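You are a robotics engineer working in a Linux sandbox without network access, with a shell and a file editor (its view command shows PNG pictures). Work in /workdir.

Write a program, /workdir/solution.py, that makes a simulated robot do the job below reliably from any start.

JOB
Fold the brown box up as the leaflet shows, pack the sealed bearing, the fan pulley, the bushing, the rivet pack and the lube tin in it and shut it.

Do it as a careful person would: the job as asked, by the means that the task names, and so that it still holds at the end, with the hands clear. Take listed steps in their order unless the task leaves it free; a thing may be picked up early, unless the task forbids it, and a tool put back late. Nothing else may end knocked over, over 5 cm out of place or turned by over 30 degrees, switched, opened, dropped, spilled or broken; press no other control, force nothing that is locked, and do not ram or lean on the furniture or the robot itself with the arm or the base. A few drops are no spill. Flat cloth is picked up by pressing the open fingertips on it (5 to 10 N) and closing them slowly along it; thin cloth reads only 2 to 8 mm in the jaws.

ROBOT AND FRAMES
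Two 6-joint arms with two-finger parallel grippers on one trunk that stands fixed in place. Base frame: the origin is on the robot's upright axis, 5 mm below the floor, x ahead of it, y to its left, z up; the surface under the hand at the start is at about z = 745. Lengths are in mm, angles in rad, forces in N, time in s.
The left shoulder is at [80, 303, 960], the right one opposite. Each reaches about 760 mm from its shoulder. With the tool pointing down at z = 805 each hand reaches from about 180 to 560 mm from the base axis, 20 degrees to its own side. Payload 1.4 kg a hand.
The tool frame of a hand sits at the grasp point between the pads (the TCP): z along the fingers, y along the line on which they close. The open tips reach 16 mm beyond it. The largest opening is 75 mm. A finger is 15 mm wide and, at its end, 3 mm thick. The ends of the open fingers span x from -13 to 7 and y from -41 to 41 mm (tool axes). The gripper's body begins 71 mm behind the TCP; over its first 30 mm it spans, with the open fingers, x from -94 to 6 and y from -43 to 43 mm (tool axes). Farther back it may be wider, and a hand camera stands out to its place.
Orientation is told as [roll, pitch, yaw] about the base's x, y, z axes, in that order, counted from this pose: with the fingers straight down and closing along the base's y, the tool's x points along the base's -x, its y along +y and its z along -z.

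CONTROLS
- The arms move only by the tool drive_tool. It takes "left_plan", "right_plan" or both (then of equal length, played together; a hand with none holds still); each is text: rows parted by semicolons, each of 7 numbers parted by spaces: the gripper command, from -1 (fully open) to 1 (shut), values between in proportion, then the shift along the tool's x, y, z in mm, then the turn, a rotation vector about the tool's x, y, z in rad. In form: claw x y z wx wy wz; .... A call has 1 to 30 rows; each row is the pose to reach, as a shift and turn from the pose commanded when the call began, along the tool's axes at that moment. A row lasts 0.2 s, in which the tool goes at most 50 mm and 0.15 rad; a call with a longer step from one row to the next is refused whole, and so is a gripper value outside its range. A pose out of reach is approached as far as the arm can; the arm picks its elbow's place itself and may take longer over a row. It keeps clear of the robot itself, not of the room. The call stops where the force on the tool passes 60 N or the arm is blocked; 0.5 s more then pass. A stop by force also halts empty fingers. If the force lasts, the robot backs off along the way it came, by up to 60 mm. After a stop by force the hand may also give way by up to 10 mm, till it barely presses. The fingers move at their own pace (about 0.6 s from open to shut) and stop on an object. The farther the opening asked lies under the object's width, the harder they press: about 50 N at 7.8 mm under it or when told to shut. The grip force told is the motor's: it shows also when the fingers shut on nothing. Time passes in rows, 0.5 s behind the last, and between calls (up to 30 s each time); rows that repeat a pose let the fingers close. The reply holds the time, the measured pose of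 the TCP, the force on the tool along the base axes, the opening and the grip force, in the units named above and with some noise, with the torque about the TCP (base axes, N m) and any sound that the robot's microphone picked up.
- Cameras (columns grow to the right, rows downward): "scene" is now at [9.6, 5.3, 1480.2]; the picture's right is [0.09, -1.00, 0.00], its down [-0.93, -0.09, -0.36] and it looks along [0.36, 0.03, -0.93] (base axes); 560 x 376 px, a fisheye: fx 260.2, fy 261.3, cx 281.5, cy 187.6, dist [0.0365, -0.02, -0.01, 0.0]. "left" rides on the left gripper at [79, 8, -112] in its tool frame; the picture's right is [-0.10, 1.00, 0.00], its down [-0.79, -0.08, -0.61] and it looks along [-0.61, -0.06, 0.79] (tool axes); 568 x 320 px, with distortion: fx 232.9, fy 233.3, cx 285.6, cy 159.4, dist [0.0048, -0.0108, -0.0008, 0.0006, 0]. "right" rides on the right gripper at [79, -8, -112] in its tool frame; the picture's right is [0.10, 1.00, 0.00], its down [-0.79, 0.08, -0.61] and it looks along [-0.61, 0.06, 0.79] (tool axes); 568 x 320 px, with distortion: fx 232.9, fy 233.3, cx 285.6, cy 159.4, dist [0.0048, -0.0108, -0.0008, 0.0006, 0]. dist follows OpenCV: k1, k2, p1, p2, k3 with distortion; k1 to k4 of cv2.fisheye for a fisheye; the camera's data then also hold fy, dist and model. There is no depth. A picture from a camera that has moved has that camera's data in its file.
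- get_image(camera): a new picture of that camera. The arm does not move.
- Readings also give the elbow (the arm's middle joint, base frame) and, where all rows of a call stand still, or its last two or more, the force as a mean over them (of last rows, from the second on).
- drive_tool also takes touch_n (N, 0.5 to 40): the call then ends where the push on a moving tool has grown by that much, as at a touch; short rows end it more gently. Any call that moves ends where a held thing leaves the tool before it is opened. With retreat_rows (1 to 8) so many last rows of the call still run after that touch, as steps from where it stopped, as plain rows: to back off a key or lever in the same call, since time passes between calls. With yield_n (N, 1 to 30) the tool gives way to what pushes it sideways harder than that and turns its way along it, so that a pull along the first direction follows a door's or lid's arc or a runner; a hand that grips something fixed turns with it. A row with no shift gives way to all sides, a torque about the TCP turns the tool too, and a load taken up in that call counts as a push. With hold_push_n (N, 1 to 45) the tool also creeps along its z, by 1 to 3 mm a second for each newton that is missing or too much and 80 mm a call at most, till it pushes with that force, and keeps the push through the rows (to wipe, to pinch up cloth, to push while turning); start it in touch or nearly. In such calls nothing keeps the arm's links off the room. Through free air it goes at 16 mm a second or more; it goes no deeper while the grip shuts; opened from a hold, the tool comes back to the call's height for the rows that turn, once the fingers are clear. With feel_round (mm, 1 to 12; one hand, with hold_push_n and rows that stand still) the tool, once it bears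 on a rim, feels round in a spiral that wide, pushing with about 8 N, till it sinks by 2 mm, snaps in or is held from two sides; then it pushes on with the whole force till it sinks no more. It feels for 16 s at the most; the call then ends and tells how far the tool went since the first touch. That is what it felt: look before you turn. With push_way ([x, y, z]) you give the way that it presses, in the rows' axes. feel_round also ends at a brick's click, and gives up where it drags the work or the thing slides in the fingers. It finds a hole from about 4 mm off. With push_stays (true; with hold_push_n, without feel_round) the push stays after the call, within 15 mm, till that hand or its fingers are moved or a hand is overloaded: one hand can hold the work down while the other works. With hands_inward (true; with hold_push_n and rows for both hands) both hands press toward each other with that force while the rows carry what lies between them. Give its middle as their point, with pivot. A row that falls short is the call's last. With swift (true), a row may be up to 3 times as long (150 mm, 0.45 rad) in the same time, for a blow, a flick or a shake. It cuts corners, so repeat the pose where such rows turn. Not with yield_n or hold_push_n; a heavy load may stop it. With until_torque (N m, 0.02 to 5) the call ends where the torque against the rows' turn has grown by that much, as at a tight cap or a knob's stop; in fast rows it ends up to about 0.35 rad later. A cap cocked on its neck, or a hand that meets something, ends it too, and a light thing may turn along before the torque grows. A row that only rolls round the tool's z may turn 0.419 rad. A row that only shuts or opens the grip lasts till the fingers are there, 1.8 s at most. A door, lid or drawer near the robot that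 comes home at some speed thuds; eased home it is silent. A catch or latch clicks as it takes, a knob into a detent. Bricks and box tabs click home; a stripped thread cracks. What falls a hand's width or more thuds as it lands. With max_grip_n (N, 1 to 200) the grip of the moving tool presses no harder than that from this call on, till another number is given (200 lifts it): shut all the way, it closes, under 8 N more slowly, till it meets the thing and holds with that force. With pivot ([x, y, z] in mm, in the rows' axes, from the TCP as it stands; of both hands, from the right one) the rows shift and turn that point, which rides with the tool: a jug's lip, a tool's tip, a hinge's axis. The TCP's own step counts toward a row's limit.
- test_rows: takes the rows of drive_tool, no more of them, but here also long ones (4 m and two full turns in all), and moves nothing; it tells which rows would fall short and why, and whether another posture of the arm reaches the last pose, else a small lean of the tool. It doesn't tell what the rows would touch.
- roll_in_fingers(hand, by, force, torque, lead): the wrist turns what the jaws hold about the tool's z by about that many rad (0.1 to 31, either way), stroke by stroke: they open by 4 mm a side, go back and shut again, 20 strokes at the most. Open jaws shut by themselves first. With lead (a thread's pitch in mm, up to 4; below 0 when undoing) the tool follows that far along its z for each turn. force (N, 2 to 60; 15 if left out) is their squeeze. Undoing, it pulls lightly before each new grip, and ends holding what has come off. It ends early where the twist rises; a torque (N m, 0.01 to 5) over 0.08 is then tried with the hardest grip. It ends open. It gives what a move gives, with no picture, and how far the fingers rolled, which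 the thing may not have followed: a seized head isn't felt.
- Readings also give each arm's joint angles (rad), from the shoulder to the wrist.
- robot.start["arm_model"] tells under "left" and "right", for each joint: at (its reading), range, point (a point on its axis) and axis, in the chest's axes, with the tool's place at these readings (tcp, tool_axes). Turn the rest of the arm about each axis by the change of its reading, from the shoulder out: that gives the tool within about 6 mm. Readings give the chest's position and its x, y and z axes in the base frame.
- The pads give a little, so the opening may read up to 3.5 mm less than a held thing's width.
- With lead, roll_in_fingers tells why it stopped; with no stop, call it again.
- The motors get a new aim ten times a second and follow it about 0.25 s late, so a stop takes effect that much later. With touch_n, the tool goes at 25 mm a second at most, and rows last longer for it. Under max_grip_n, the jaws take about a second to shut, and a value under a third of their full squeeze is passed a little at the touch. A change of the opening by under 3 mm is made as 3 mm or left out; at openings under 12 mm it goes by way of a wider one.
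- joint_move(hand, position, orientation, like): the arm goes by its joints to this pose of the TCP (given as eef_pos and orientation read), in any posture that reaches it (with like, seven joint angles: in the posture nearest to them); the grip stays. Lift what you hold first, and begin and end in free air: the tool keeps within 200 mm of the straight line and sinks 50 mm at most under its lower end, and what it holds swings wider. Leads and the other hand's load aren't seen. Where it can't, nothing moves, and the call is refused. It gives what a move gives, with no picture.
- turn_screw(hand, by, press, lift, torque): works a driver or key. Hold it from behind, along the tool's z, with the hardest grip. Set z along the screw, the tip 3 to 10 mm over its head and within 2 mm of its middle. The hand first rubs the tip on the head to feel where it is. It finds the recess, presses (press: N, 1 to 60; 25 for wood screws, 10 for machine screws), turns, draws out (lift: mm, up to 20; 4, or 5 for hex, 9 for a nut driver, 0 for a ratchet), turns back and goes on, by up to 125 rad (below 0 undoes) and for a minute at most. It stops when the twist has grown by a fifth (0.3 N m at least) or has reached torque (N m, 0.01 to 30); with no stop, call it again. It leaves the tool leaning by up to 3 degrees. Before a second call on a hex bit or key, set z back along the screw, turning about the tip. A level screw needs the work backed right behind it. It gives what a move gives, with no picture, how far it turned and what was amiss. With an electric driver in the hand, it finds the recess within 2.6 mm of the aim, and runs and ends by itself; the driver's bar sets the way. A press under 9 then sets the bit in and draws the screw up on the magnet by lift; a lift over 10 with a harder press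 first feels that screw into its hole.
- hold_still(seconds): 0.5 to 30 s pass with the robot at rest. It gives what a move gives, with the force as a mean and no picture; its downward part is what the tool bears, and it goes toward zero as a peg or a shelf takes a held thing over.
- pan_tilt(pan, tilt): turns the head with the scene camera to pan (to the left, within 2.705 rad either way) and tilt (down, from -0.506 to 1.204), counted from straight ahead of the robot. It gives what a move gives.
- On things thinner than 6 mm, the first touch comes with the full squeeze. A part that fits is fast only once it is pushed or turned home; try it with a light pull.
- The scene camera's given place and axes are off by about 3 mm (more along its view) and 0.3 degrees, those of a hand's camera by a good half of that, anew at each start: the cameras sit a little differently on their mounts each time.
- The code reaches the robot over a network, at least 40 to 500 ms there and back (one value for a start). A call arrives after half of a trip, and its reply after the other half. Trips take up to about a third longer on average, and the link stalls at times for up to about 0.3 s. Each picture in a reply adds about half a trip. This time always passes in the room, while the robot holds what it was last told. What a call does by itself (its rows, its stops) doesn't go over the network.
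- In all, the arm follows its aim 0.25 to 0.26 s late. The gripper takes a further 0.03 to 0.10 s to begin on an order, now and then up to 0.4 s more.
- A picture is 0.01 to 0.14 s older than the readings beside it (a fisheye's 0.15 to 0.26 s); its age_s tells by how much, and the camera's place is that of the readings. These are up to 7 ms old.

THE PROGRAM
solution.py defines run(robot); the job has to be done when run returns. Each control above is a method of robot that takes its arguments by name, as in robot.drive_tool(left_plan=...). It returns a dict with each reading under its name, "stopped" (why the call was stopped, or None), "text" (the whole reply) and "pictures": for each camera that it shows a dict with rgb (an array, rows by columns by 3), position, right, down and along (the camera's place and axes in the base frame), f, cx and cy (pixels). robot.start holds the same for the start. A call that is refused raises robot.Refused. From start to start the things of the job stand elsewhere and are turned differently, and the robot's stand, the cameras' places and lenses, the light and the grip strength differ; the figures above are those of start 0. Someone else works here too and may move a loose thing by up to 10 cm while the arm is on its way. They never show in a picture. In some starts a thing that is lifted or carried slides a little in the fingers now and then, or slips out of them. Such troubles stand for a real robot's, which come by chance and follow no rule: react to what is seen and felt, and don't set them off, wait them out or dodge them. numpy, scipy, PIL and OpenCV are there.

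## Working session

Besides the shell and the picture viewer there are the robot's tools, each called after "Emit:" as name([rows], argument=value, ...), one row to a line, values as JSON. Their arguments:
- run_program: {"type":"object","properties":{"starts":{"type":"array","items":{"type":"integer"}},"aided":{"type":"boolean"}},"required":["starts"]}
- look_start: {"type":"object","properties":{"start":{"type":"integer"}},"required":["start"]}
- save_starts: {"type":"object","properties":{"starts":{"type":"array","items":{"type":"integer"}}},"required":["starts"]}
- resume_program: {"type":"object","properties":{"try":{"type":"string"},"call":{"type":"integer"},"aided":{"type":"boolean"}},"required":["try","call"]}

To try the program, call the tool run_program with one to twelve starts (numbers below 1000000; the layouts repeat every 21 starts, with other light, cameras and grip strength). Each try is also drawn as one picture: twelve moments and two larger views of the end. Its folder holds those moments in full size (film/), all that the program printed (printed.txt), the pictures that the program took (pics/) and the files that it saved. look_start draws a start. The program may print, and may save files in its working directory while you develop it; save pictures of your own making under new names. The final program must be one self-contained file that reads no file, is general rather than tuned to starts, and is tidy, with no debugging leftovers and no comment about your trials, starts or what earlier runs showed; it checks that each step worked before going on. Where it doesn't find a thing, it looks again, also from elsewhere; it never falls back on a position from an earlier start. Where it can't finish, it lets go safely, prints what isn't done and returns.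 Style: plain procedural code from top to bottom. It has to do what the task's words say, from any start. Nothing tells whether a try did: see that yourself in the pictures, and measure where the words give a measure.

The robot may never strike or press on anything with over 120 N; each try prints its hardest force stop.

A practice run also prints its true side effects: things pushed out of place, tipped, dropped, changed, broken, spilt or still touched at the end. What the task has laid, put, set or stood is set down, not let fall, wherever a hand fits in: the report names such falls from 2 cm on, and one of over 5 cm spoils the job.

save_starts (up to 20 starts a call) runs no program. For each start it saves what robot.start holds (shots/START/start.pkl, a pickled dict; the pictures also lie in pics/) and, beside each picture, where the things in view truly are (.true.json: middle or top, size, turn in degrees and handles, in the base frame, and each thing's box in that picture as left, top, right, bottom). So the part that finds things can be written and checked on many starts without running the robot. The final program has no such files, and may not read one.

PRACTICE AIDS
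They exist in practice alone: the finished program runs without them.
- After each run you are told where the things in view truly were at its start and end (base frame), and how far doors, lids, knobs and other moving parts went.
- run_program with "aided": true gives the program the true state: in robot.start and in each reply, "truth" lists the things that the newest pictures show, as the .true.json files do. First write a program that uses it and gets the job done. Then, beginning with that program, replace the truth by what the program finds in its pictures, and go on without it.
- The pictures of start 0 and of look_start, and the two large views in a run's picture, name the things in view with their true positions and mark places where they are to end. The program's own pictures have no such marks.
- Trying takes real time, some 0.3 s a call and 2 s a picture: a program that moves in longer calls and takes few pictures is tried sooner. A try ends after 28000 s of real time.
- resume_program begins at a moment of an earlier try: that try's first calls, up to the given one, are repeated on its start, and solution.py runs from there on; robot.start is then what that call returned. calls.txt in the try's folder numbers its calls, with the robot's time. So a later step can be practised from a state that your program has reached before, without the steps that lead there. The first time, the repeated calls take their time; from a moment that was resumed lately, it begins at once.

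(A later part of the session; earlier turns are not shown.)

```bash
cd /workdir && cat src/e_move.py src/f_see.py
```

```text
# ---------------------------------------------------------------- motion

REST_JOINTS = vec(-0.15, -0.45, 2.25, 1.25, np.pi / 2, 0)


def call(name, **arguments):
    reply = getattr(world.robot, name)(**arguments)
    if "left_eef_pos" in reply:
        for arm in world.arms:
            read_arm(arm, reply)
    world.last = reply  # DEV
    [log("HEARD", key, reply[key]) for key in reply if re.search("sound|hear|click", key)]  # DEV
    return reply


def friction_lead(arm, load, way):
    """How far the command has to run ahead for each joint to move the given way."""
    learnt = np.where(way > 0, arm.extra[0], arm.extra[1])
    return way * (FRICTION + LOAD_FRICTION * np.abs(load)) + learnt


def plan_commands(arm, joints, gaps, forces):
    """Joint commands that allow for friction, sag and the force to be exerted."""
    at, way, run, ways = true_joints(arm), arm.way, np.zeros(6), []
    for q in joints:
        moving = np.abs(q - at) > 0.0015
        run = np.where(moving, np.where(np.sign(q - at) == way, run, 0) + np.abs(q - at), run)
        way = np.where(moving, np.sign(q - at), way)
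        at = np.where(moving, q, at)
        ways.append(way)
    weight, push = joint_loads(arm, joints, forces)
    push = push / np.maximum(strain(arm, joints, push), 1)[:, None]
    lead = friction_lead(arm, weight + push, np.array(ways)) + push / STIFFNESS
    read = joints - joint_error(world.x[arm.cal], weight + STIFFNESS * lead)
    low = np.maximum(arm.limits[:, 0] + 0.01, [-3, -3, FOREARM_BEND + 0.1, -3, 0, -3])
    commands = np.c_[np.clip(read + lead, low, arm.limits[:, 1] - 0.01), gaps]
    return SimpleNamespace(commands=commands, way=way, run=run, read=read[-1])


def send_rows(arms, commands, **options):
    """Play joint commands (rows by arms by 7) in one call; returns how many of them were played."""
    plans = {}
    for k, arm in enumerate(arms):
        (p0, R0), (p, R) = chain(arm, arm.command)[:2], chain(arm, commands[:, k, :6])[:2]
        rows = np.c_[np.clip(1 - commands[:, k, 6] / 37.5, -1, 1), (p - p0) @ R0, rotvec(R0.T @ R)]
        plans[arm.hand + "_plan"] = ";".join(" ".join("%.5f" % v for v in row) for row in rows)
    reply = call("drive_tool", **plans, **options)
    why = reply["stopped"] or " ".join(key for key in reply if "out of reach" in key)
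    row = re.search(r"stopped in row (\d+)", why)
    played = min(int(row[1]), len(commands)) if row else len(commands)
    for k, arm in enumerate(arms):
        arm.command, arm.gap = commands[played - 1, k, :6], commands[played - 1, k, 6]
    if why:
        log("CUT", why, [reply[key] for key in reply if "out of reach" in key])  # DEV
        reply = call("hold_still", seconds=1)
        for arm in arms:
            recover_command(arm, reply)
        if reply["stopped"] and ("left the tool" not in why or any(arm.load for arm in arms)):
            raise Failed("a move was cut short: " + why)
    return played


def recover_command(arm, reply):
    """After a stop, work out the pose that the robot now aims at from the force that it reads."""
    p, _, points, axes = chain(arm, arm.q)
    torque = 1e-3 * cross(axes, p - points) @ reply[arm.hand + "_contact_force"] \
        + axes @ reply[arm.hand + "_wrist_torque"]
    arm.command, arm.in_step = arm.q - torque / STIFFNESS, False
    arm.aim = here(arm)


def send_commands(arms, commands, **options):
    """Play joint commands, with as many rows between them and in as many calls as it takes."""
    while len(commands):
        knots = np.concatenate([[[np.r_[arm.command, arm.gap] for arm in arms]], commands])
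        size = np.abs(np.diff(knots[..., :6], axis=0)).max((1, 2)) / 0.2
        for k, arm in enumerate(arms):
            p, R = chain(arm, knots[:, k, :6])[:2]
            size = np.maximum.reduce([size, norm(np.diff(p, axis=0)) / 47,
                                      norm(rotvec(inverse(R[:-1]) @ R[1:])) / 0.142])
        rows = np.concatenate([np.linspace(a, b, int(s) + 2)[1:] for a, b, s in zip(knots, knots[1:], size)])
        commands = rows[send_rows(arms, rows[:30], **options):]


def play_joints(tracks, hold=0, free=False, **options):
    """Follow (arm, joints, gaps, forces) tracks together. Free moves also teach the joint friction."""
    arms = [track[0] for track in tracks]
    plans = [plan_commands(*track) for track in tracks]
    rows = np.arange(max(len(plan.commands) for plan in plans) + hold)
    send_commands(arms, np.stack([plan.commands.take(rows, 0, mode="clip") for plan in plans], 1), **options)
    for arm, plan in zip(arms, plans):
        arm.way = plan.way
        if free and arm.in_step:
            change = 0.4 * np.clip(plan.read - arm.q, -0.02, 0.02) * (plan.run > 0.03)
            arm.extra = arm.extra + [change * (plan.way > 0), change * (plan.way < 0)]


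def track(arm, path):
    p, R, gaps, forces = (values[0] for values in stack([path]))
    joints = true_joints_for(arm, p, R)
    if joint_margin(arm, joints).min() < -0.2:
        raise Failed("a pose is out of the %s arm's reach" % arm.hand)
    return arm, joints, gaps, forces


def play(arm, path, **options):
    """Follow a path of (position, axes, gap, force) points, one every 0.2 s."""
    play_joints([track(arm, path)], **options)
    arm.aim = path[-1]


def place(point, R, tool, gap, force=np.zeros(3)):
    """The path point that has this point of the tool at that point of the room."""
    return point - R @ tool, R, gap, np.r_[force, tool]


def between(start, end, count):
    turning = rotvec(end[1] @ start[1].T)
    return [(start[0] + (end[0] - start[0]) * t, rot(turning * t) @ start[1],
             start[2] + (end[2] - start[2]) * t, start[3] + (end[3] - start[3]) * t)
            for t in np.arange(1, count + 1) / count]


def through(start, points, step):
    """A path from a start (left out) through the points, in steps of about this length."""
    path = [start]
    for end in points:
        last = path[-1]
        size = max(norm(end[0] - last[0]), 80 * norm(rotvec(end[1] @ last[1].T))) / step
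        path += between(last, end, int(max(size, norm(end[3][:3] - last[3][:3]) / 9)) + 1)
    return path[1:]


def here(arm):
    return (*tool_pose(arm), arm.gap, NO_FORCE)


def shifted(point, shift, gap=None):
    return point[0] + shift, point[1], point[2] if gap is None else gap, np.r_[0, 0, 0, point[3][3:]]


def move(arm, *points, step=15.0, **options):
    play(arm, through(arm.aim, points, step), **options)


def grip(arm, gap, force):
    """Work the fingers alone; returns the opening that they come to."""
    rows = np.array([[np.r_[arm.command, gap]]] * 5)
    rows[0, 0, 5] -= 0.008 * (arm.way[5] or 1)          # a row that moves does not wait for the jaws
    send_rows([arm], rows, max_grip_n=force)
    arm.aim = (*arm.aim[:2], gap, arm.aim[3])
    return arm.read_gap


def joint_line(knots, step):
    return np.concatenate([np.linspace(a, b, int(np.abs(b - a).max() / step) + 2)[1:]
                           for a, b in zip(knots, knots[1:])])


def find_route(arm, start, goal, gap, blocks):
    """Joint-space corners of a clear route; near its ends it may pass as close as they lie."""
    ends = np.array([start, goal])
    room, tips = clearance(arm, ends, gap, blocks), true_chain(arm, ends)[0]

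    def clear(a, b):
        q = joint_line([a, b], 0.04)
        away = norm(true_chain(arm, q)[0][:, None] - tips)
        wanted = np.minimum((np.minimum(room, 12) - 4 + 0.2 * away).min(1), 25 + arm.load_size)
        return (clearance(arm, q, gap, blocks) > wanted).all()

    if clear(start, goal):
        return [start, goal]
    lifts = [np.zeros(6), vec(0, -0.2, 0.05, 0.1, 0, 0), vec(0, -0.45, 0.15, 0.15, 0, 0)]
    firsts, lasts = ([q for q in (np.clip(end + lift, *(arm.limits + [0.15, -0.15]).T) for lift in lifts)
                      if clear(end, q)] for end in ends)
    random = np.random.default_rng(0)
    for spread in (0, 0.2, 0.4, 0.7):
        vias = start + (goal - start) * random.uniform(0.2, 0.8, (60, 1)) \
            + spread * (random.normal(size=(60, 6)) - [0, 1.2, 0, 0, 0, 0])
        vias = vias[(joint_margin(arm, vias) > 0.1) & (clearance(arm, vias, gap, blocks) > 30)]
        middles = [[q] for q in sorted(vias, key=lambda q: norm(q - ends).sum())[:12]] if spread else [[]]
        for middle, first, last in product(middles, firsts, lasts):
            knots = [first] + middle + [last]
            if all(clear(a, b) for a, b in zip(knots, knots[1:])):
                return [start] + knots + [goal]
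    raise Failed("the %s arm has no clear route" % arm.hand)


def travel_joints(arm, goal, gap=None):
    gap = arm.gap if gap is None else gap
    route = find_route(arm, true_joints(arm), goal, max(gap, arm.read_gap), everything_but(arm))
    joints = joint_line(route, 0.01)
    p, R = true_chain(arm, joints)[:2]
    steps = np.maximum.reduce([norm(np.diff(p, axis=0)) / 40, np.abs(np.diff(joints, axis=0)).max(1) / 0.16,
                               norm(np.diff(R, axis=0).reshape(-1, 9)) / 0.17])
    rows = np.r_[np.nonzero(np.diff(np.floor(np.r_[0, np.cumsum(steps)] + 0.5)))[0], -1]
    play_joints([(arm, joints[rows], np.full(len(rows), gap), NO_FORCE)], hold=1, free=True)
    arm.aim = (p[-1], R[-1], gap, NO_FORCE)


def travel(arm, point):
    """Go to a point in free air by a clear route."""
    travel_joints(arm, true_joints_for(arm, *point[:2]), point[2])


def at_rest(arm):
    return np.abs(true_joints(arm) - REST_JOINTS).max() < 0.15


def rest(arm):
    if not at_rest(arm):
        travel_joints(arm, REST_JOINTS)
    if not arm.in_step:
        take_control(arm)


def take_control(arm):
    """Make the robot's own idea of the commanded pose known, by commanding the present one."""
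    p, R = arm.read_p + 5 * EZ, arm.read_R
    call("joint_move", hand=arm.hand, position=p.tolist(),
         orientation=Rotation.from_matrix(R @ TOOL_DOWN).as_euler("xyz").tolist())
    arm.command, arm.in_step = solve_joints(arm, p, R), True
    arm.aim = here(arm)


# ---------------------------------------------------------------- cameras

# Corners of a finger (y counted from its pad) and of the gripper's body, in the tool frame.
FINGER_CORNERS = vec((7, 0, 16), (7, 3.5, 16), (-7, 0, 16), (-7, 3.5, 16), (-57, 0, -32), (-57, 19, -32),
                     (7, 13, -15), (7, 0, -60), (7, 29, -60), (-90, 0, -62), (-90, 30, -62))
TIP_CORNERS = vec((5.4, 0.6, 16), (5.4, 3, 16), (-5, 0.6, 16), (6.5, 0.6, -4), (6.5, 8, -4), (-25, 0.6, -4))
BODY_CORNERS = vec(*product((6, -94), (-44, 44), (-69, -100)))
VIEW_SPREAD = vec(0.4, 0.4, 0.4, 1e-3, 1e-3, 1e-3)      # what the model misses of a single view


def camera_axes(picture):
    return Rotation.from_matrix(np.array([picture[k] for k in ("right", "down", "along")]).T).as_matrix()


def make_view(picture, arm=None):
    colour = cv2.GaussianBlur(picture["rgb"].astype(np.float32), (0, 0), 0.6) + 4
    view = SimpleNamespace(
        picture=picture, arm=arm, colour=colour, position=np.array(picture["position"]),
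        axes=camera_axes(picture), hidden=np.zeros(colour.shape[:2], np.float32),
        warmth=(colour[..., 0] - colour[..., 2]) / (colour[..., 0] + colour[..., 2]))
    view.balls = np.vstack([np.c_[arm_balls(item, true_joints(item), item.read_gap), BALL_RADII + 8]
                            for item in world.arms if item is not arm])
    if arm:
        R = view.axes @ arm.camera[1].T
        view.q = solve_joints(arm, view.position - R @ arm.camera[0], R)
        view.torque = joint_loads(arm, view.q)[0] + STIFFNESS * (arm.command - view.q)
        view.gap = arm.read_gap
        finger = FINGER_CORNERS + EY * view.gap / 2
        for corners in (finger, finger * [1, -1, 1], BODY_CORNERS):
            pixels = lens(picture, (corners - arm.camera[0]) @ arm.camera[1])
            cv2.fillConvexPoly(view.hidden, cv2.convexHull(np.int32(pixels)), 1)
        view.hidden = cv2.dilate(view.hidden, np.ones((11, 11)))
    return view


def take_view(arm=None):
    name = arm.hand if arm else "scene"
    world.robot.note = snapshot()  # DEV
    return make_view(call("get_image", camera=name)["pictures"][name], arm)


def lens(picture, local):
    """Pixels of points given in a camera's axes."""
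    k = picture["dist"]
    if picture["model"] == "fisheye":
        radius = np.maximum(norm(local[..., :2]), 1e-9)
        angle = np.arctan2(radius, local[..., 2])
        flat = local[..., :2] * (angle * np.polyval([*k[::-1], 1], angle ** 2) / radius)[..., None]
    else:
        flat = local[..., :2] / np.maximum(local[..., 2], 0.4 * norm(local))[..., None]
        square, skew = dot(flat, flat)[..., None], vec(k[3], k[2])
        flat = flat * (np.polyval([k[4], k[1], k[0], 1], square) + 2 * dot(flat, skew)[..., None]) \
            + square * skew
    return flat * [picture["f"], picture["fy"]] + [picture["cx"], picture["cy"]]


def camera_pose(view, x, error=np.zeros(6)):
    """A camera's true place and axes."""
    if view.arm:
        cal = x[..., view.arm.cal]
        p, R, _ = true_chain(view.arm, view.q + joint_error(cal, view.torque), cal)
        p, R, error = p + R @ view.arm.camera[0], R @ view.arm.camera[1], error + cal[..., MOUNT]
    else:
        p, R, error = view.position, view.axes, error + x[..., HEAD]
    return p + apply(R, error[..., :3]), R @ rot(error[..., 3:])


def project(view, points, pose=None):
    p, R = pose or camera_pose(view, world.x)
    return lens(view.picture, (points - p[..., None, :]) @ R)


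def sample(image, pixels, outside=0.0):
    """Image values at pixel places of any shape."""
    flat = np.float32(pixels).reshape(-1, 2)
    rows = np.resize(flat, (len(flat) // 4096 + 1, 4096, 2))
    values = cv2.remap(image, rows, None, cv2.INTER_LINEAR, borderValue=[outside] * 3)
    return values.reshape(-1, *image.shape[2:])[:len(flat)].reshape(pixels.shape[:-1] + image.shape[2:])


def behind_balls(origin, points, balls):
    rays, offsets = unit(points - origin), balls[:, :3] - origin
    along = rays @ offsets.T
    return ((dot(offsets, offsets) - along ** 2 < balls[:, 3] ** 2) & (along > 0)
            & (along < norm(points - origin)[..., None] + balls[:, 3])).any(-1)


# ---------------------------------------------------------------- following the card

def edge_points():
    """Points along the outlines of all panels: place, outward direction and panel number."""
    found = []
    for item in PANELS.values():
        for a, b in zip(item.outline, np.roll(item.outline, -1, 0)):
            count = int((norm(b - a) - 3) / 5)
            for t in (np.arange(count) - (count - 1) / 2) * 5:
                point = (a + b) / 2 + t * unit(b - a)
                on_tab = point[1] < -192 and 36 < abs(point[0]) < 77
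                if not on_tab:
                    found.append(np.r_[point, cross(unit(b - a), EZ), item.index])
    found = np.array(found)
    return found[:, :3], found[:, 3:6], found[:, 6].astype(int)


EDGE_POINTS, EDGE_OUTWARD, EDGE_PANEL = edge_points()


def card_points(x, points, panels):
    frames = list(panel_frames(x).values())
    shift, R = np.stack([f[0] for f in frames], -2), np.stack([f[1] for f in frames], -3)
    return shift[..., panels, :] + x[..., SIZE, None, None] * apply(R[..., panels, :, :], points)


def first_panel(origin, points, x):
    """The number of the panel that the ray through each point meets first, or -1."""
    nearest, number = np.full(len(points), np.inf), np.full(len(points), -1)
    for name, (shift, R) in panel_frames(x).items():
        outline = x[SIZE] * PANELS[name].outline
        start, rays = (origin - shift) @ R, (points - origin) @ R
        depth = -start[2] / (rays[:, 2] + 1e-9)
        outward = cross(np.roll(outline, -1, 0) - outline, EZ)
        met = ((start + depth[:, None] * rays) @ outward.T <= dot(outline, outward)).all(1) \
            & (depth > 0) & (depth < nearest)
        nearest[met], number[met] = depth[met], PANELS[name].index
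    return number


def visible_edges(view, x, pose):
    """The edge points that a view shows, with their pixels, normals and what lies beyond them."""
    origin = pose[0]
    middle, outward, normal = card_points(x, EDGE_POINTS + np.array([0 * EDGE_OUTWARD, EDGE_OUTWARD,
                                                                     0 * EDGE_OUTWARD + EZ]), EDGE_PANEL)
    outward, normal, ray = outward - middle, normal - middle, unit(middle - origin)
    away = unit(cross(ray, cross(outward, normal))) * np.sign(dot(ray, normal))[:, None]
    face = CARD / 2 * np.sign(dot(away, normal))[:, None]
    points = middle + face * normal
    pixels = project(view, points, pose)
    tangent = project(view, points + cross(outward, normal), pose) - pixels
    across = unit(tangent[:, ::-1] * [1, -1])
    across *= np.sign(dot(across, project(view, points + away, pose) - pixels))[:, None]
    margin = (1.5 + 2.5 * norm(middle - origin) / view.picture["f"])[:, None] * away
    inner, outer, farther = (first_panel(origin, middle + k * margin, x) for k in (-0.7, 0.7, 1.6))
    balls = np.vstack([view.balls] + [np.r_[part.centre, norm(part.size) / 2] for part in world.parts.values()])
    seen = (inner == EDGE_PANEL) & (outer == farther) & (sample(view.hidden, pixels, 1) == 0) \
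        & ~behind_balls(origin, points, balls)
    return SimpleNamespace(points=(EDGE_POINTS + face * EZ)[seen], panel=EDGE_PANEL[seen],
                           pixels=pixels[seen], across=across[seen], beyond=outer[seen])


def find_edges(view, edges, reach):
    """How many pixels outside each expected edge the picture shows one; NaN where it shows none."""
    steps = np.arange(-reach.max() - 3, reach.max() + 3.01, 0.5)
    spots = edges.pixels[:, None] + steps[:, None] * edges.across[:, None]
    warmth, red, hidden = sample(view.warmth, spots), sample(view.colour[..., 0], spots), \
        sample(view.hidden, spots, 1) > 0
    usable = ~hidden[:, :-8] & ~hidden[:, 8:] & (np.abs(steps[4:-4]) <= reach[:, None] + 1)
    drop = warmth[:, :-8] - warmth[:, 8:]
    rim = usable & (drop > 0.15) & (warmth[:, :-8] > 0.08) & (edges.beyond < 0)[:, None]
    score = np.maximum(red[:, 2:-6] - red[:, 6:-2], 0) * rim
    best = np.clip(score.argmax(1), 1, score.shape[1] - 2)
    before, peak, after = (score[np.arange(len(best)), best + k] for k in (-1, 0, 1))
    offset = steps[best + 4] + 0.25 * (before - after) / np.minimum(before - 2 * peak + after, -1e-6)
    return np.where((peak > 4) & (peak >= np.maximum(before, after)) & (before * after > 0), offset, np.nan)


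def fit_view(view):
    """Correct the state by the card edges in a view; returns the share of them that fit."""
    size = len(world.x)
    prior = np.diag(np.r_[np.zeros(size), VIEW_SPREAD ** 2])
    prior[:size, :size] = world.spread
    nudge = np.diag(0.01 * np.sqrt(prior.diagonal()) + 1e-7)
    start, change = np.r_[world.x, np.zeros(6)], np.zeros(size + 6)
    for limit in (32, 32, 20, 14, 8, 5, 3, 3):
        x = start + change
        edges = visible_edges(view, x[:size], camera_pose(view, x[:size], x[size:]))
        if len(edges.panel) < 15:
            return 0.0
        moved = project(view, card_points(x + nudge, edges.points, edges.panel),
                        camera_pose(view, x + nudge, (x + nudge)[:, size:]))
        slope = dot(moved - edges.pixels, edges.across).T / nudge.diagonal()
        reach = np.clip(3 * np.sqrt(dot(slope @ prior, slope)), 3, limit)
        offset = find_edges(view, edges, reach)
        found = np.isfinite(offset)
        slope, scale = slope[found], reach[found] / 5
        wanted = offset[found] + slope @ change
        for _ in range(5):
            weight = 1 / (scale ** 2 + (wanted - slope @ change) ** 2) / 8
            gain = np.linalg.solve(np.eye(size + 6) + prior @ (slope.T * weight) @ slope, prior)
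            change = gain @ (slope.T * weight) @ wanted
    fitting = np.abs(wanted - slope @ change) < 1.2
    share = fitting.sum() / max((edges.beyond < 0).sum(), 30)
    view.edges, view.offset, view.rms = edges, offset, np.median(np.abs(wanted - slope @ change))  # DEV
    if share > 0.35 and fitting.mean() > 0.7:
        world.x, world.spread = (start + change)[:size], (gain + gain.T)[:size, :size] / 2
        return share
    return 0.0


def find_fingertips(views):
    """How many pixels off their expected places the fingertips are in these views, and how surely."""
    view, arm = views[0], views[0].arm
    image = np.mean([np.log(item.colour.sum(-1)) for item in views], 0)
    found = []
    for side in (1, -1):
        corners = (TIP_CORNERS + EY * view.gap / 2) * [1, side, 1]
        pixels = lens(view.picture, (corners - arm.camera[0]) @ arm.camera[1])
        shape = np.ones((96, 96), np.float32)
        cv2.fillConvexPoly(shape, cv2.convexHull(np.int32(64 * (pixels - pixels[0]) + 760)), 0, shift=4)
        grid = np.stack(np.meshgrid(*[(np.arange(176) - 87.5) / 4] * 2), -1)
        match = cv2.matchTemplate(sample(image, pixels[0] + grid),
                                  cv2.GaussianBlur(shape, (0, 0), 4)[12:-12, 12:-12], cv2.TM_CCOEFF_NORMED)
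        _, quality, _, best = cv2.minMaxLoc(match)
        found.append((corners[0], pixels[0] + (np.array(best) - 52) / 4, quality))
    return found


def fit_fingertips(views):
    """Correct a hand camera's mount by where it sees its own fingertips."""
    arm, picture = views[0].arm, views[0].picture
    for corner, pixel, quality in find_fingertips(views):
        if quality > 0.8:
            error = (world.x + np.vstack([0 * world.x, 1e-5 * np.eye(len(world.x))]))[:, arm.cal][:, MOUNT]
            local = apply(rot(-error[:, 3:]), (corner - arm.camera[0]) @ arm.camera[1] - error[:, :3])
            expected = lens(picture, local)
            correct((expected[1:] - expected[0]).T / 1e-5, pixel - expected[0], 0.5)


def correct(slope, surprise, noise):
    """One Kalman step."""
    gain = world.spread @ slope.T @ np.linalg.inv(slope @ world.spread @ slope.T + noise ** 2 * np.eye(len(slope)))
    world.x = world.x + gain @ surprise
    world.spread = world.spread - gain @ slope @ world.spread


def loosen(where, spread):
    """Allow for a change in a part of the state."""
    index = np.arange(len(world.x))[where]
    world.spread[index, index] += np.square(spread)


def begin(robot):
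    world.robot, world.parts, world.furniture = robot, {}, []
    world.arms = [make_arm(robot.start, "left", 0), make_arm(robot.start, "right", len(CAL_MEAN))]
    world.x = np.r_[CAL_MEAN, CAL_MEAN, np.zeros(6), 430, 0, 744, 0, 1, np.zeros(len(PANELS))]
    world.spread = np.diag(np.r_[CAL_SPREAD, CAL_SPREAD, 3, 3, 4, np.full(3, 0.005), 8, 8, 8, 0.04, 0.015,
                                 np.full(len(PANELS), 1e-3)] ** 2)
    for arm in world.arms:
        picture = robot.start["pictures"][arm.hand]
        arm.camera = (picture["position"] - arm.read_p) @ arm.read_R, arm.read_R.T @ camera_axes(picture)
    world.open_view = {arm.hand: make_view(robot.start["pictures"][arm.hand], arm) for arm in world.arms}
```

```bash
cd /workdir && cat src/g_look.py src/h_fold.py
```

```text
# ---------------------------------------------------------------- looking

def hand_axes(closing, pitch=0.0, down=-EZ):
    """Tool axes with the jaws along a direction and the body leaning toward the camera's side."""
    z = blend(down, -cross(closing, down), pitch)
    return np.stack([cross(closing, z), closing + 0 * z, z], -1)


def everything_but(arm):
    return fixed_blocks() + card_blocks() + part_blocks(arm.load) + [table_block()] + arm_blocks(other(arm))


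def viewpoints(arm, targets, low, high, room):
    """Postures in free air near some points, with the share of these that the hand camera sees."""
    random = np.random.default_rng(1)
    count = 1500
    p = random.choice(targets, count) + random.uniform([-90, -90, low], [90, 90, high], (count, 3))
    R = rot(random.uniform(-0.6, 0.6, (count, 3)) * [1, 1, 0]) \
        @ hand_axes(blend(EY, -EX, random.uniform(-2.2, 2.2, count)), np.full(count, 0.25))
    q = true_joints_for(arm, p, R)
    good = np.nonzero(joint_margin(arm, q) > 0.15)[0]
    good = good[clearance(arm, q[good], 75.0, everything_but(arm)) > room]
    local = ((targets - p[good, None]) @ R[good] - arm.camera[0]) @ arm.camera[1]
    blank = world.open_view[arm.hand]
    seen = (sample(blank.hidden, lens(blank.picture, local), 1) == 0) & (local[..., 2] > 0.5 * norm(local))
    return q[good], seen.mean(1)


def calibrate(arm, count=8):
    """Find an arm's errors from views of the flat blank in postures as unlike as can be."""
    rim = (np.abs(EDGE_POINTS[:, 0]) > 130) | (np.abs(EDGE_POINTS[:, 1] - 80) > 270)
    targets = card_points(world.x, EDGE_POINTS[rim][::4], EDGE_PANEL[rim][::4])
    views, visited = [], []
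    while len(views) < count:
        if len(visited) > 2 * count:
            raise Failed("the %s camera does not show the blank" % arm.hand)
        q, seen = viewpoints(arm, targets, 50, 170, 35 if len(views) > 1 else 75)
        if not len(q):
            break
        novelty = np.min([norm((q - before) * [2, 2, 1.5, 1, 1, 0.6]) for before in visited] or [1], 0)
        visited.append(q[np.argmax(novelty * np.minimum(seen, 0.4 if len(views) > 1 else 1))])
        travel_joints(arm, visited[-1], 75.0)
        view = take_view(arm)
        if fit_view(view):
            views.append(view)
    rest(arm)
    return views


def calibrate_arms():
    before = world.spread.copy()
    scene = take_view()
    fit_view(scene)
    taken = [calibrate(arm) for arm in world.arms]
    world.spread = before
    fit_view(scene)
    for views in filter(None, taken):
        fit_fingertips(views)
        log("cal", [round(fit_view(view), 2) for view in views])  # DEV


def box_may_have_moved(distance=6.0):
    loosen(BOX, vec(distance, distance, 0, distance / 150))


def glance(arm=None):
    before = world.x.copy()  # DEV
    view = take_view(arm)
    share = fit_view(view)
    share < .3 and log("glance", arm and arm.hand, round(share, 2), (world.x - before)[BOX] * [1, 1, 1, 57.3])  # DEV
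    return share


# ---------------------------------------------------------------- working with a holding hand

HOLD_GAP = 60.0
PITCHES = np.arange(-20, 41, 10) * DEG


def fingertip(y=0.0, pitch=1.0):
    """The lowest point of a finger whose pad is at this y, in the tool frame."""
    return vec(1 + 6 * np.clip(pitch / 0.1, -1, 1), y, 16)


def holding(spots, press):
    """The task of pressing both fingertips on flat card, at one of these places in the box frame."""
    def keys(x, y, heading, pitch):
        point = place(box_point(x, y, CARD / 2), hand_axes(blend(EX, EY, heading), pitch),
                      fingertip(0, pitch), HOLD_GAP, -press * EZ)
        return [shifted(point, 70 * EZ), shifted(point, 0), point]

    options = [(*spot, heading, pitch) for spot, heading, pitch
               in product(spots, np.arange(0, 360, 30) * DEG, vec(-20, 15, 35) * DEG)]
    return options, keys, lambda x, y, *_: spots[x, y]


def choose_pair(what, task, helping, moving):
    """The best options for a task and for the other hand's task that helps it."""
    pairs = []
    for rating, arm, option in ranked(*task, blocks=part_blocks(), touched=card_blocks(moving), count=5):
        if pairs and max(pair[0] for pair in pairs) > rating - 0.1:
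            break
        blocks, guarded = part_blocks() + card_blocks(flat_panels()), []
        for p, R, gap, force in task[1](*option):
            q = true_joints_for(arm, p, R)
            blocks, guarded = blocks + arm_blocks(arm, q), guarded + guard_blocks(arm, q, gap, force)
        for second, _, help_option in ranked(*helping, [other(arm)], blocks, guarded=guarded):
            pairs.append((min(rating, second) + 0.2 * (rating + second - 6), arm, option, help_option))
    if not pairs:
        raise Failed("the arms have no room to " + what)
    rating, arm, option, help_option = max(pairs, key=lambda pair: pair[0])
    log("pair", what, arm.hand, np.round(option, 2).tolist(), np.round(help_option, 2).tolist(), round(rating - 2, 2))  # DEV
    return arm, option, help_option


def take_places(what, task, helping, moving):
    """Put the helping hand in its place and bring the other to the start of its task."""
    arm, option, help_option = choose_pair(what, task, helping, moving)
    first, *others = helping[1](*help_option)
    travel(other(arm), first)
    move(other(arm), *others)
    travel(arm, task[1](*option)[0])
    look(arm)
    return arm, option


def work(arm, points, step=6.0, **options):
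    """Follow a path while the holding hand leans against its sideways force."""
    path, holder = through(arm.aim, points, step), other(arm)
    p, R, gap, force = holder.aim
    leaning = [(p, R, gap, np.r_[-0.8 * point[3][:2], force[2:]]) for point in path]
    play_joints([track(arm, path), track(holder, leaning)], **options)
    arm.aim, holder.aim = path[-1], leaning[-1]


def bend(arm, points, stride=5):
    """Work along points a few at a time, and adjust their forces by how far the hand lags or leads."""
    effort, efforts = 1.0, []
    for first in range(0, len(points), stride):
        work(arm, [(p, R, gap, force * np.repeat((effort, 1), 3))
                   for p, R, gap, force in points[first:first + stride]], 9)
        q = true_joints(arm)
        push = joint_loads(arm, q, arm.aim[3])[1]
        lag = push @ (true_joints_for(arm, *arm.aim[:2]) - q) / (push @ (push / STIFFNESS) + 0.02)
        efforts.append("%.1f %s" % (effort * (1 + lag), trs(world.last)))  # DEV
        effort = np.clip(effort * (1 + 0.7 * lag), 0.4, 1.8)
    log(" | ".join(efforts))  # DEV


def leave(arm):
    """Take both hands away from the box and see how it stands."""
    rest(arm)
    holder = other(arm)
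    if not at_rest(holder):
        move(holder, shifted(holder.aim, 0), shifted(holder.aim, 70 * EZ), step=20)
        rest(holder)
    look()


def look(arm=None):
    truth_update((arm.hand if arm else "scene",))  # DEV
    box_may_have_moved()
    return glance(arm)


# ---------------------------------------------------------------- folding

CREASE_MOMENT = 1.05            # N mm for each mm of a crease that is being folded
PINCH_PRESS, PINCH_GRIP = 33.0, 18.0


def crease_point(name, option, finger, spot, roll, gap, force=(0, 0)):
    """The jaws lie across a crease, with the tip of the outer (1) or inner (-1) finger at a spot.

    The spot and the force are counted outward and upward from the crease; the roll leans the hand inward.
    """
    along, flip, pitch = option
    hinge, axis, outward, up = hinge_frame(name)
    R = turn(axis, roll) @ hand_axes(flip * outward, pitch)
    return place(hinge + along * axis + spot[0] * outward + spot[1] * up, R,
                 fingertip(finger * flip * gap / 2, pitch), gap, force[0] * outward + force[1] * up)


def crease_options(alongs, *more):
    return list(product(alongs, (1, -1), PITCHES, *more))


def crease_cost(along, flip, pitch, roll=-0.35):
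    return abs(along) / 200 + abs(pitch - 0.2) / 2 + abs(roll + 0.35) / 2


def polar(radius, angle):
    return radius * vec(np.cos(angle), np.sin(angle))


def lift_edge(name, width, alongs, roll=31):
    """Pinch a flat panel's edge against a fingertip that stands inside its crease, and roll about that tip."""
    def at(option, roll, gap, press=0.0, order=None):
        p, R, _, force = crease_point(name, option, -1, (width - 69, CARD / 2), roll * DEG, gap, (0, -press))
        return p, R, order or gap, force

    def keys(*option):
        return [shifted(at(option, 0, 75), 55 * EZ), at(option, 0, 75, PINCH_PRESS),
                at(option, roll, 65, PINCH_PRESS - 4)]

    arm, option = choose("lift the " + name, crease_options(alongs), keys, crease_cost, blocks=part_blocks())
    travel(arm, keys(*option)[0])
    look(arm)
    move(arm, shifted(at(option, -2.3, 75), 8 * EZ), step=10, free=True)
    move(arm, at(option, -2.3, 75), at(option, -2.3, 75, 4), at(option, -2.3, 75, PINCH_PRESS), step=3)
    gap = grip(arm, 40, PINCH_GRIP)
    move(arm, at(option, roll / 2, gap - 2, PINCH_PRESS, 40), at(option, roll, gap - roll ** 2 / 170, PINCH_PRESS, 40), step=6)
    show(arm, "lift %s" % [gap, arm.read_gap], fingertip(-option[1] * arm.read_gap / 2, option[2]))  # DEV
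    move(arm, at(option, roll, arm.read_gap, 8, 75), at(option, roll - 5, 75, 3), shifted(at(option, roll - 12, 75), 6 * EZ),
         shifted(at(option, 10, 75), 50 * EZ), step=10)
    leave(arm)


def fold_over(name, angle, alongs, spots, seconds):
    """Push a lifted panel over to an angle with a finger's pad, and keep it there to set the crease."""
    item, start = PANELS[name], world.x[crease(name)]
    width, length = item.width * world.x[SIZE], np.ptp(item.outline @ item.axis)

    def at(option, angle, away=0.0, effort=1.0):
        roll = np.interp(angle / DEG, (60, 110), (option[3], -3 * DEG))
        spot = polar(width, angle) - polar(14, max(angle, np.pi / 2 + roll)) + polar(CARD / 2, angle - np.pi / 2)
        moment = CREASE_MOMENT * length * min(0.4 + 1.2 * (angle - start), 1)
        direction = max(angle + np.pi / 2, roll + 165 * DEG)
        lever = np.interp(angle - roll, (1.3, 1.7), (width, width - 14)) * np.sin(direction - angle)
        return crease_point(name, option[:3], 1, (spot[0] + away, max(spot[1], 3)), roll,
                            np.interp(angle / DEG, (60, 130), (75, 25)),
                            polar(effort * (not away) * moment / lever, direction))

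    def keys(*option):
        return [shifted(at(option, start, 10), 50 * EZ), at(option, start, 10), at(option, 110 * DEG),
                at(option, angle), shifted(at(option, angle / 2), 45 * EZ)]

    options = crease_options(alongs, vec(-20, -11, -3) * DEG)
    arm, option = take_places("fold the " + name, (options, keys, crease_cost), holding(spots, 28), [name])
    move(arm, at(option, start, 10), step=10, free=True)
    bend(arm, [at(option, now) for now in np.linspace(start, angle, 30)])
    call("hold_still", seconds=seconds)
    show(arm, "over", fingertip(option[1] * 12.5, option[2]))  # DEV
    work(arm, [at(option, now, effort=0) for now in np.linspace(angle, angle / 2, 8)]
         + [shifted(at(option, angle / 2), 45 * EZ)], 12)
    leave(arm)


def fold_ear(name, angle, spots):
    """Take an ear loosely between the jaws from above and twist it round its upright crease."""
    start = world.x[crease(name)]

    def at(option, angle, gap=8.0):
        flip, lean, heading = option
        hinge, axis, outward, inward = hinge_frame(name)
        along = blend(outward, inward, angle)
        R = turn(blend(EX, EY, heading), lean) @ hand_axes(flip * unit(cross(along, EZ)))
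        return place(hinge + 37 * along, R, vec(-8, 0, 16), gap + 20 * abs(R[:, 1] @ axis))

    def keys(*option):
        return [shifted(at(option, start, 30), 55 * EZ)] + [at(option, now) for now in np.linspace(start, angle, 4)]

    options = list(product((1, -1), vec(0, 7, 14, 20) * DEG, np.arange(-150, -29, 30) * DEG))
    arm, option = take_places("fold the " + name, (options, keys, lambda _, lean, __: 2 * lean),
                              holding(spots, 18), [name])
    move(arm, at(option, start, 30), at(option, start), step=10, hold=1, free=True, max_grip_n=40)
    work(arm, [at(option, now) for now in np.linspace(start, angle, 19)], 14)
    show(arm, "ear", vec(-8, 0, 16))  # DEV
    call("hold_still", seconds=6)
    work(arm, [at(option, now, 25) for now in np.linspace(angle, angle / 2, 8)[2:]]
         + [shifted(at(option, angle / 2, 25), 55 * EZ)], 16)
    leave(arm)


FRONT = ["front wall", "wall top", "inner wall"]


def crease_path(name, option, finger, steps):
    return [crease_point(name, option, finger, spot, roll * DEG, gap, force) for spot, roll, gap, force in steps]


def front_angles():
    wall, top, inner = (world.x[crease(name)] for name in FRONT)
    return wall, top + inner


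FLOOR_SPOTS = {(x, y): abs(x) / 200 for x in (-30, 0, 30) for y in (25, 50)}


def raise_front():
    """Take the lifted inner wall between the pads and carry it up till the front wall stands."""
    wall, hem = front_angles()

    def at(option, wall, gap=0.0, pull=0.0):
        slope = 48 * DEG + wall / 2
        return crease_point("front wall", option, 1, polar(55, wall) + polar(27, slope), slope - np.pi / 2, gap,
                            polar(pull, wall + np.pi / 2))

    def under(option, away):
        slope = max(wall + hem, 50 * DEG)
        edge = polar(55, wall) + polar(46, wall + hem) - (0, CARD / 2)
        spot = edge - polar(min((edge[1] - 1) / np.sin(slope), 22), slope) + away
        return crease_point("front wall", option, 1, spot, slope - np.pi / 2, 36)

    def keys(*option):
        return [under(option, (35, 45)), under(option, (2, 0)), at(option, 60 * DEG, 40),
                at(option, 90 * DEG)]

    arm, option = take_places("raise the front wall", (crease_options((-25, 0, 25)), keys, crease_cost),
                              holding(FLOOR_SPOTS, 25), FRONT)
    move(arm, under(option, (24, 1)), step=10, free=True)
    move(arm, under(option, (1, 0)), step=5)
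    show(arm, "under", fingertip(option[1] * 18, option[2]))  # DEV
    work(arm, between(arm.aim, at(option, wall), 8), max_grip_n=30, hold=2)
    show(arm, "clamp %s" % arm.read_gap, fingertip(0, option[2]))  # DEV
    bend(arm, [at(option, now, pull=3.5) for now in np.linspace(wall + 0.1, 90 * DEG, 15)])
    call("hold_still", seconds=7)
    work(arm, [at(option, now * DEG) for now in (80, 70, 60)], 12)
    grip(arm, 40, 30)
    move(arm, shifted(arm.aim, 45 * EZ))
    leave(arm)


def roll_hem():
    """Push the inner wall over the ears with one fingertip, the other finger outside, and squeeze it home."""
    first_wall, first_hem = front_angles()

    def at(option, wall, hem, effort=1.0, away=(0, 0)):
        spot = polar(55, wall) + polar(30, wall + hem) + polar(CARD / 2, wall + hem - np.pi / 2) + away
        roll = np.interp(hem / DEG, (80, 140), (-25, 0)) * DEG
        gap = max((55 * np.cos(wall) + 5 - spot[0]) / np.cos(roll), 38 if hem < np.pi / 2 else 0)
        force = effort * polar(np.interp(wall + hem, (100 * DEG, 170 * DEG), (1.5, 6)),
                               min(wall + hem + 10 * DEG, np.pi) + np.pi / 2)
        return crease_point("front wall", option, -1, spot, roll, gap, force)

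    def keys(*option):
        return [at(option, first_wall, first_hem, 0, (15, 40)), at(option, first_wall, first_hem, 0, (15, 0)),
                at(option, np.pi / 2, np.pi / 2), at(option, np.pi / 2, 150 * DEG)]

    arm, option = take_places("roll the inner wall over", (crease_options((-15, 0, 15)), keys, crease_cost),
                              holding(FLOOR_SPOTS, 25), FRONT)
    move(arm, keys(*option)[1], step=10, free=True, max_grip_n=25)
    states = [(wall, hem, effort) for wall, hem, effort
              in np.linspace((first_wall, first_hem, 0.5), (80 * DEG, 55 * DEG, 1), 8)] \
        + [(83 * DEG, hem, 1.2) for hem in np.linspace(60 * DEG, 120 * DEG, 12)]
    work(arm, [at(option, *state) for state in states], 9)
    truth_update((arm.hand,))  # DEV
    for spot in ((-24, 36), (-18, 30), (-12, 25), (-8, 20)):
        work(arm, crease_path("front wall", option, 0, [((spot[0] / 2 + 2, spot[1]), -3, 0, (0, -11))]), 2,
             max_grip_n=8, hold=2)
        show(arm, "down %s" % arm.read_gap, fingertip(-option[1] * arm.read_gap / 2, option[2]))  # DEV
    log(grip(arm, 0, 25))  # DEV
    truth_update((arm.hand,))  # DEV
    move(arm, *crease_path("front wall", option, 1, [((1.5, 20), 0, 0, (0, -15))]), hold=10)
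    truth_update((arm.hand,))  # DEV
    move(arm, shifted(arm.aim, 0))
    grip(arm, 30, 25)
    move(arm, shifted(arm.aim, 60 * EZ))
    leave(arm)


def lid_spot(angle, length, under=0.0):
    """Where a point of the lid is, from the back wall's crease, when both creases share this angle."""
    wall = min(0.55 * angle, np.pi / 2)
    return polar(48, wall) + polar(length, angle) + polar(under, angle + np.pi / 2)


def raise_lid(angle):
    """Lift the lid by its upright flap."""
    flap = world.x[crease("flap")]

    def at(option, angle, gap):
        spot = lid_spot(angle, 173) + polar(14, angle + flap)
        return crease_point("back wall", option, 0, spot, min(angle + flap - np.pi / 2, 40 * DEG), gap)

    def keys(*option):
        return [shifted(at(option, 0, 30), 55 * EZ), at(option, 0, 30), at(option, angle / 2, 0),
                at(option, angle, 0)]

    spots = {(x, y): abs(x) / 200 for x in (-30, 0, 30) for y in (-30, 0, 30)}
    arm, option = take_places("raise the lid", (crease_options((-25, 0, 25)), keys, crease_cost),
                              holding(spots, 15), LID)
    move(arm, at(option, 0, 30), step=10, free=True)
    grip(arm, 0, 20)
    work(arm, [at(option, now, 0) for now in np.linspace(0, angle, 10)], 15)
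    call("hold_still", seconds=6)
    truth_update((arm.hand,))  # DEV
    work(arm, [at(option, now, 0) for now in np.linspace(angle, 0.55 * angle, 5)], 15)
    grip(arm, 40, 20)
    move(arm, shifted(arm.aim, -50 * arm.aim[1][:, 2]))
    leave(arm)


LID = ["back wall", "lid", "flap", "left wing", "right wing"]


def shut_lid():
    """Swing the lid over with a finger, while the other hand keeps the box from sliding."""
    start = world.x[crease("back wall")] + world.x[crease("lid")]

    def at(option, angle, away=0.0, force=1.5):
        roll = -25 * DEG
        spot = lid_spot(angle, 173, -CARD / 2) - polar(22, max(angle, np.pi / 2 + roll)) + (away, 0)
        return crease_point("back wall", option, 1, spot, roll, np.interp(angle / DEG, (130, 170), (75, 40)),
                            polar(force * (not away), angle + np.pi / 2))

    def keys(*option):
        return [shifted(at(option, start, 15), 60 * EZ), at(option, start, 15)] \
            + [at(option, now * DEG) for now in (90, 135, 180)]

    def fence(*option):
        return crease_path("front wall", option, -1, [((30, 60), -35, 0, (0, 0)), ((6, 12), -35, 0, (0, 0))])

    arm, option = take_places("shut the lid", (crease_options((-50, -25, 0, 25)), keys, crease_cost),
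                              (crease_options((-25, 0, 25)), fence, crease_cost), LID)
    move(arm, at(option, start, 15), step=10, free=True)
    for a, b in zip((start / DEG, 100, 130, 150, 163, 170), (100, 130, 150, 163, 170, 180)):  # DEV
        work(arm, [at(option, now * DEG) for now in np.linspace(a, b, 6)], 15)
        truth_update((arm.hand, other(arm).hand))  # DEV
        show(arm, "lid %d" % b, fingertip(option[1] * arm.read_gap / 2, option[2]))  # DEV
    move(arm, at(option, np.pi, force=10))
    log(world.last["text"][-60:])  # DEV
    call("hold_still", seconds=8)
    truth_update((arm.hand, other(arm).hand))  # DEV
    move(arm, shifted(arm.aim, 80 * EZ))
    leave(arm)
```

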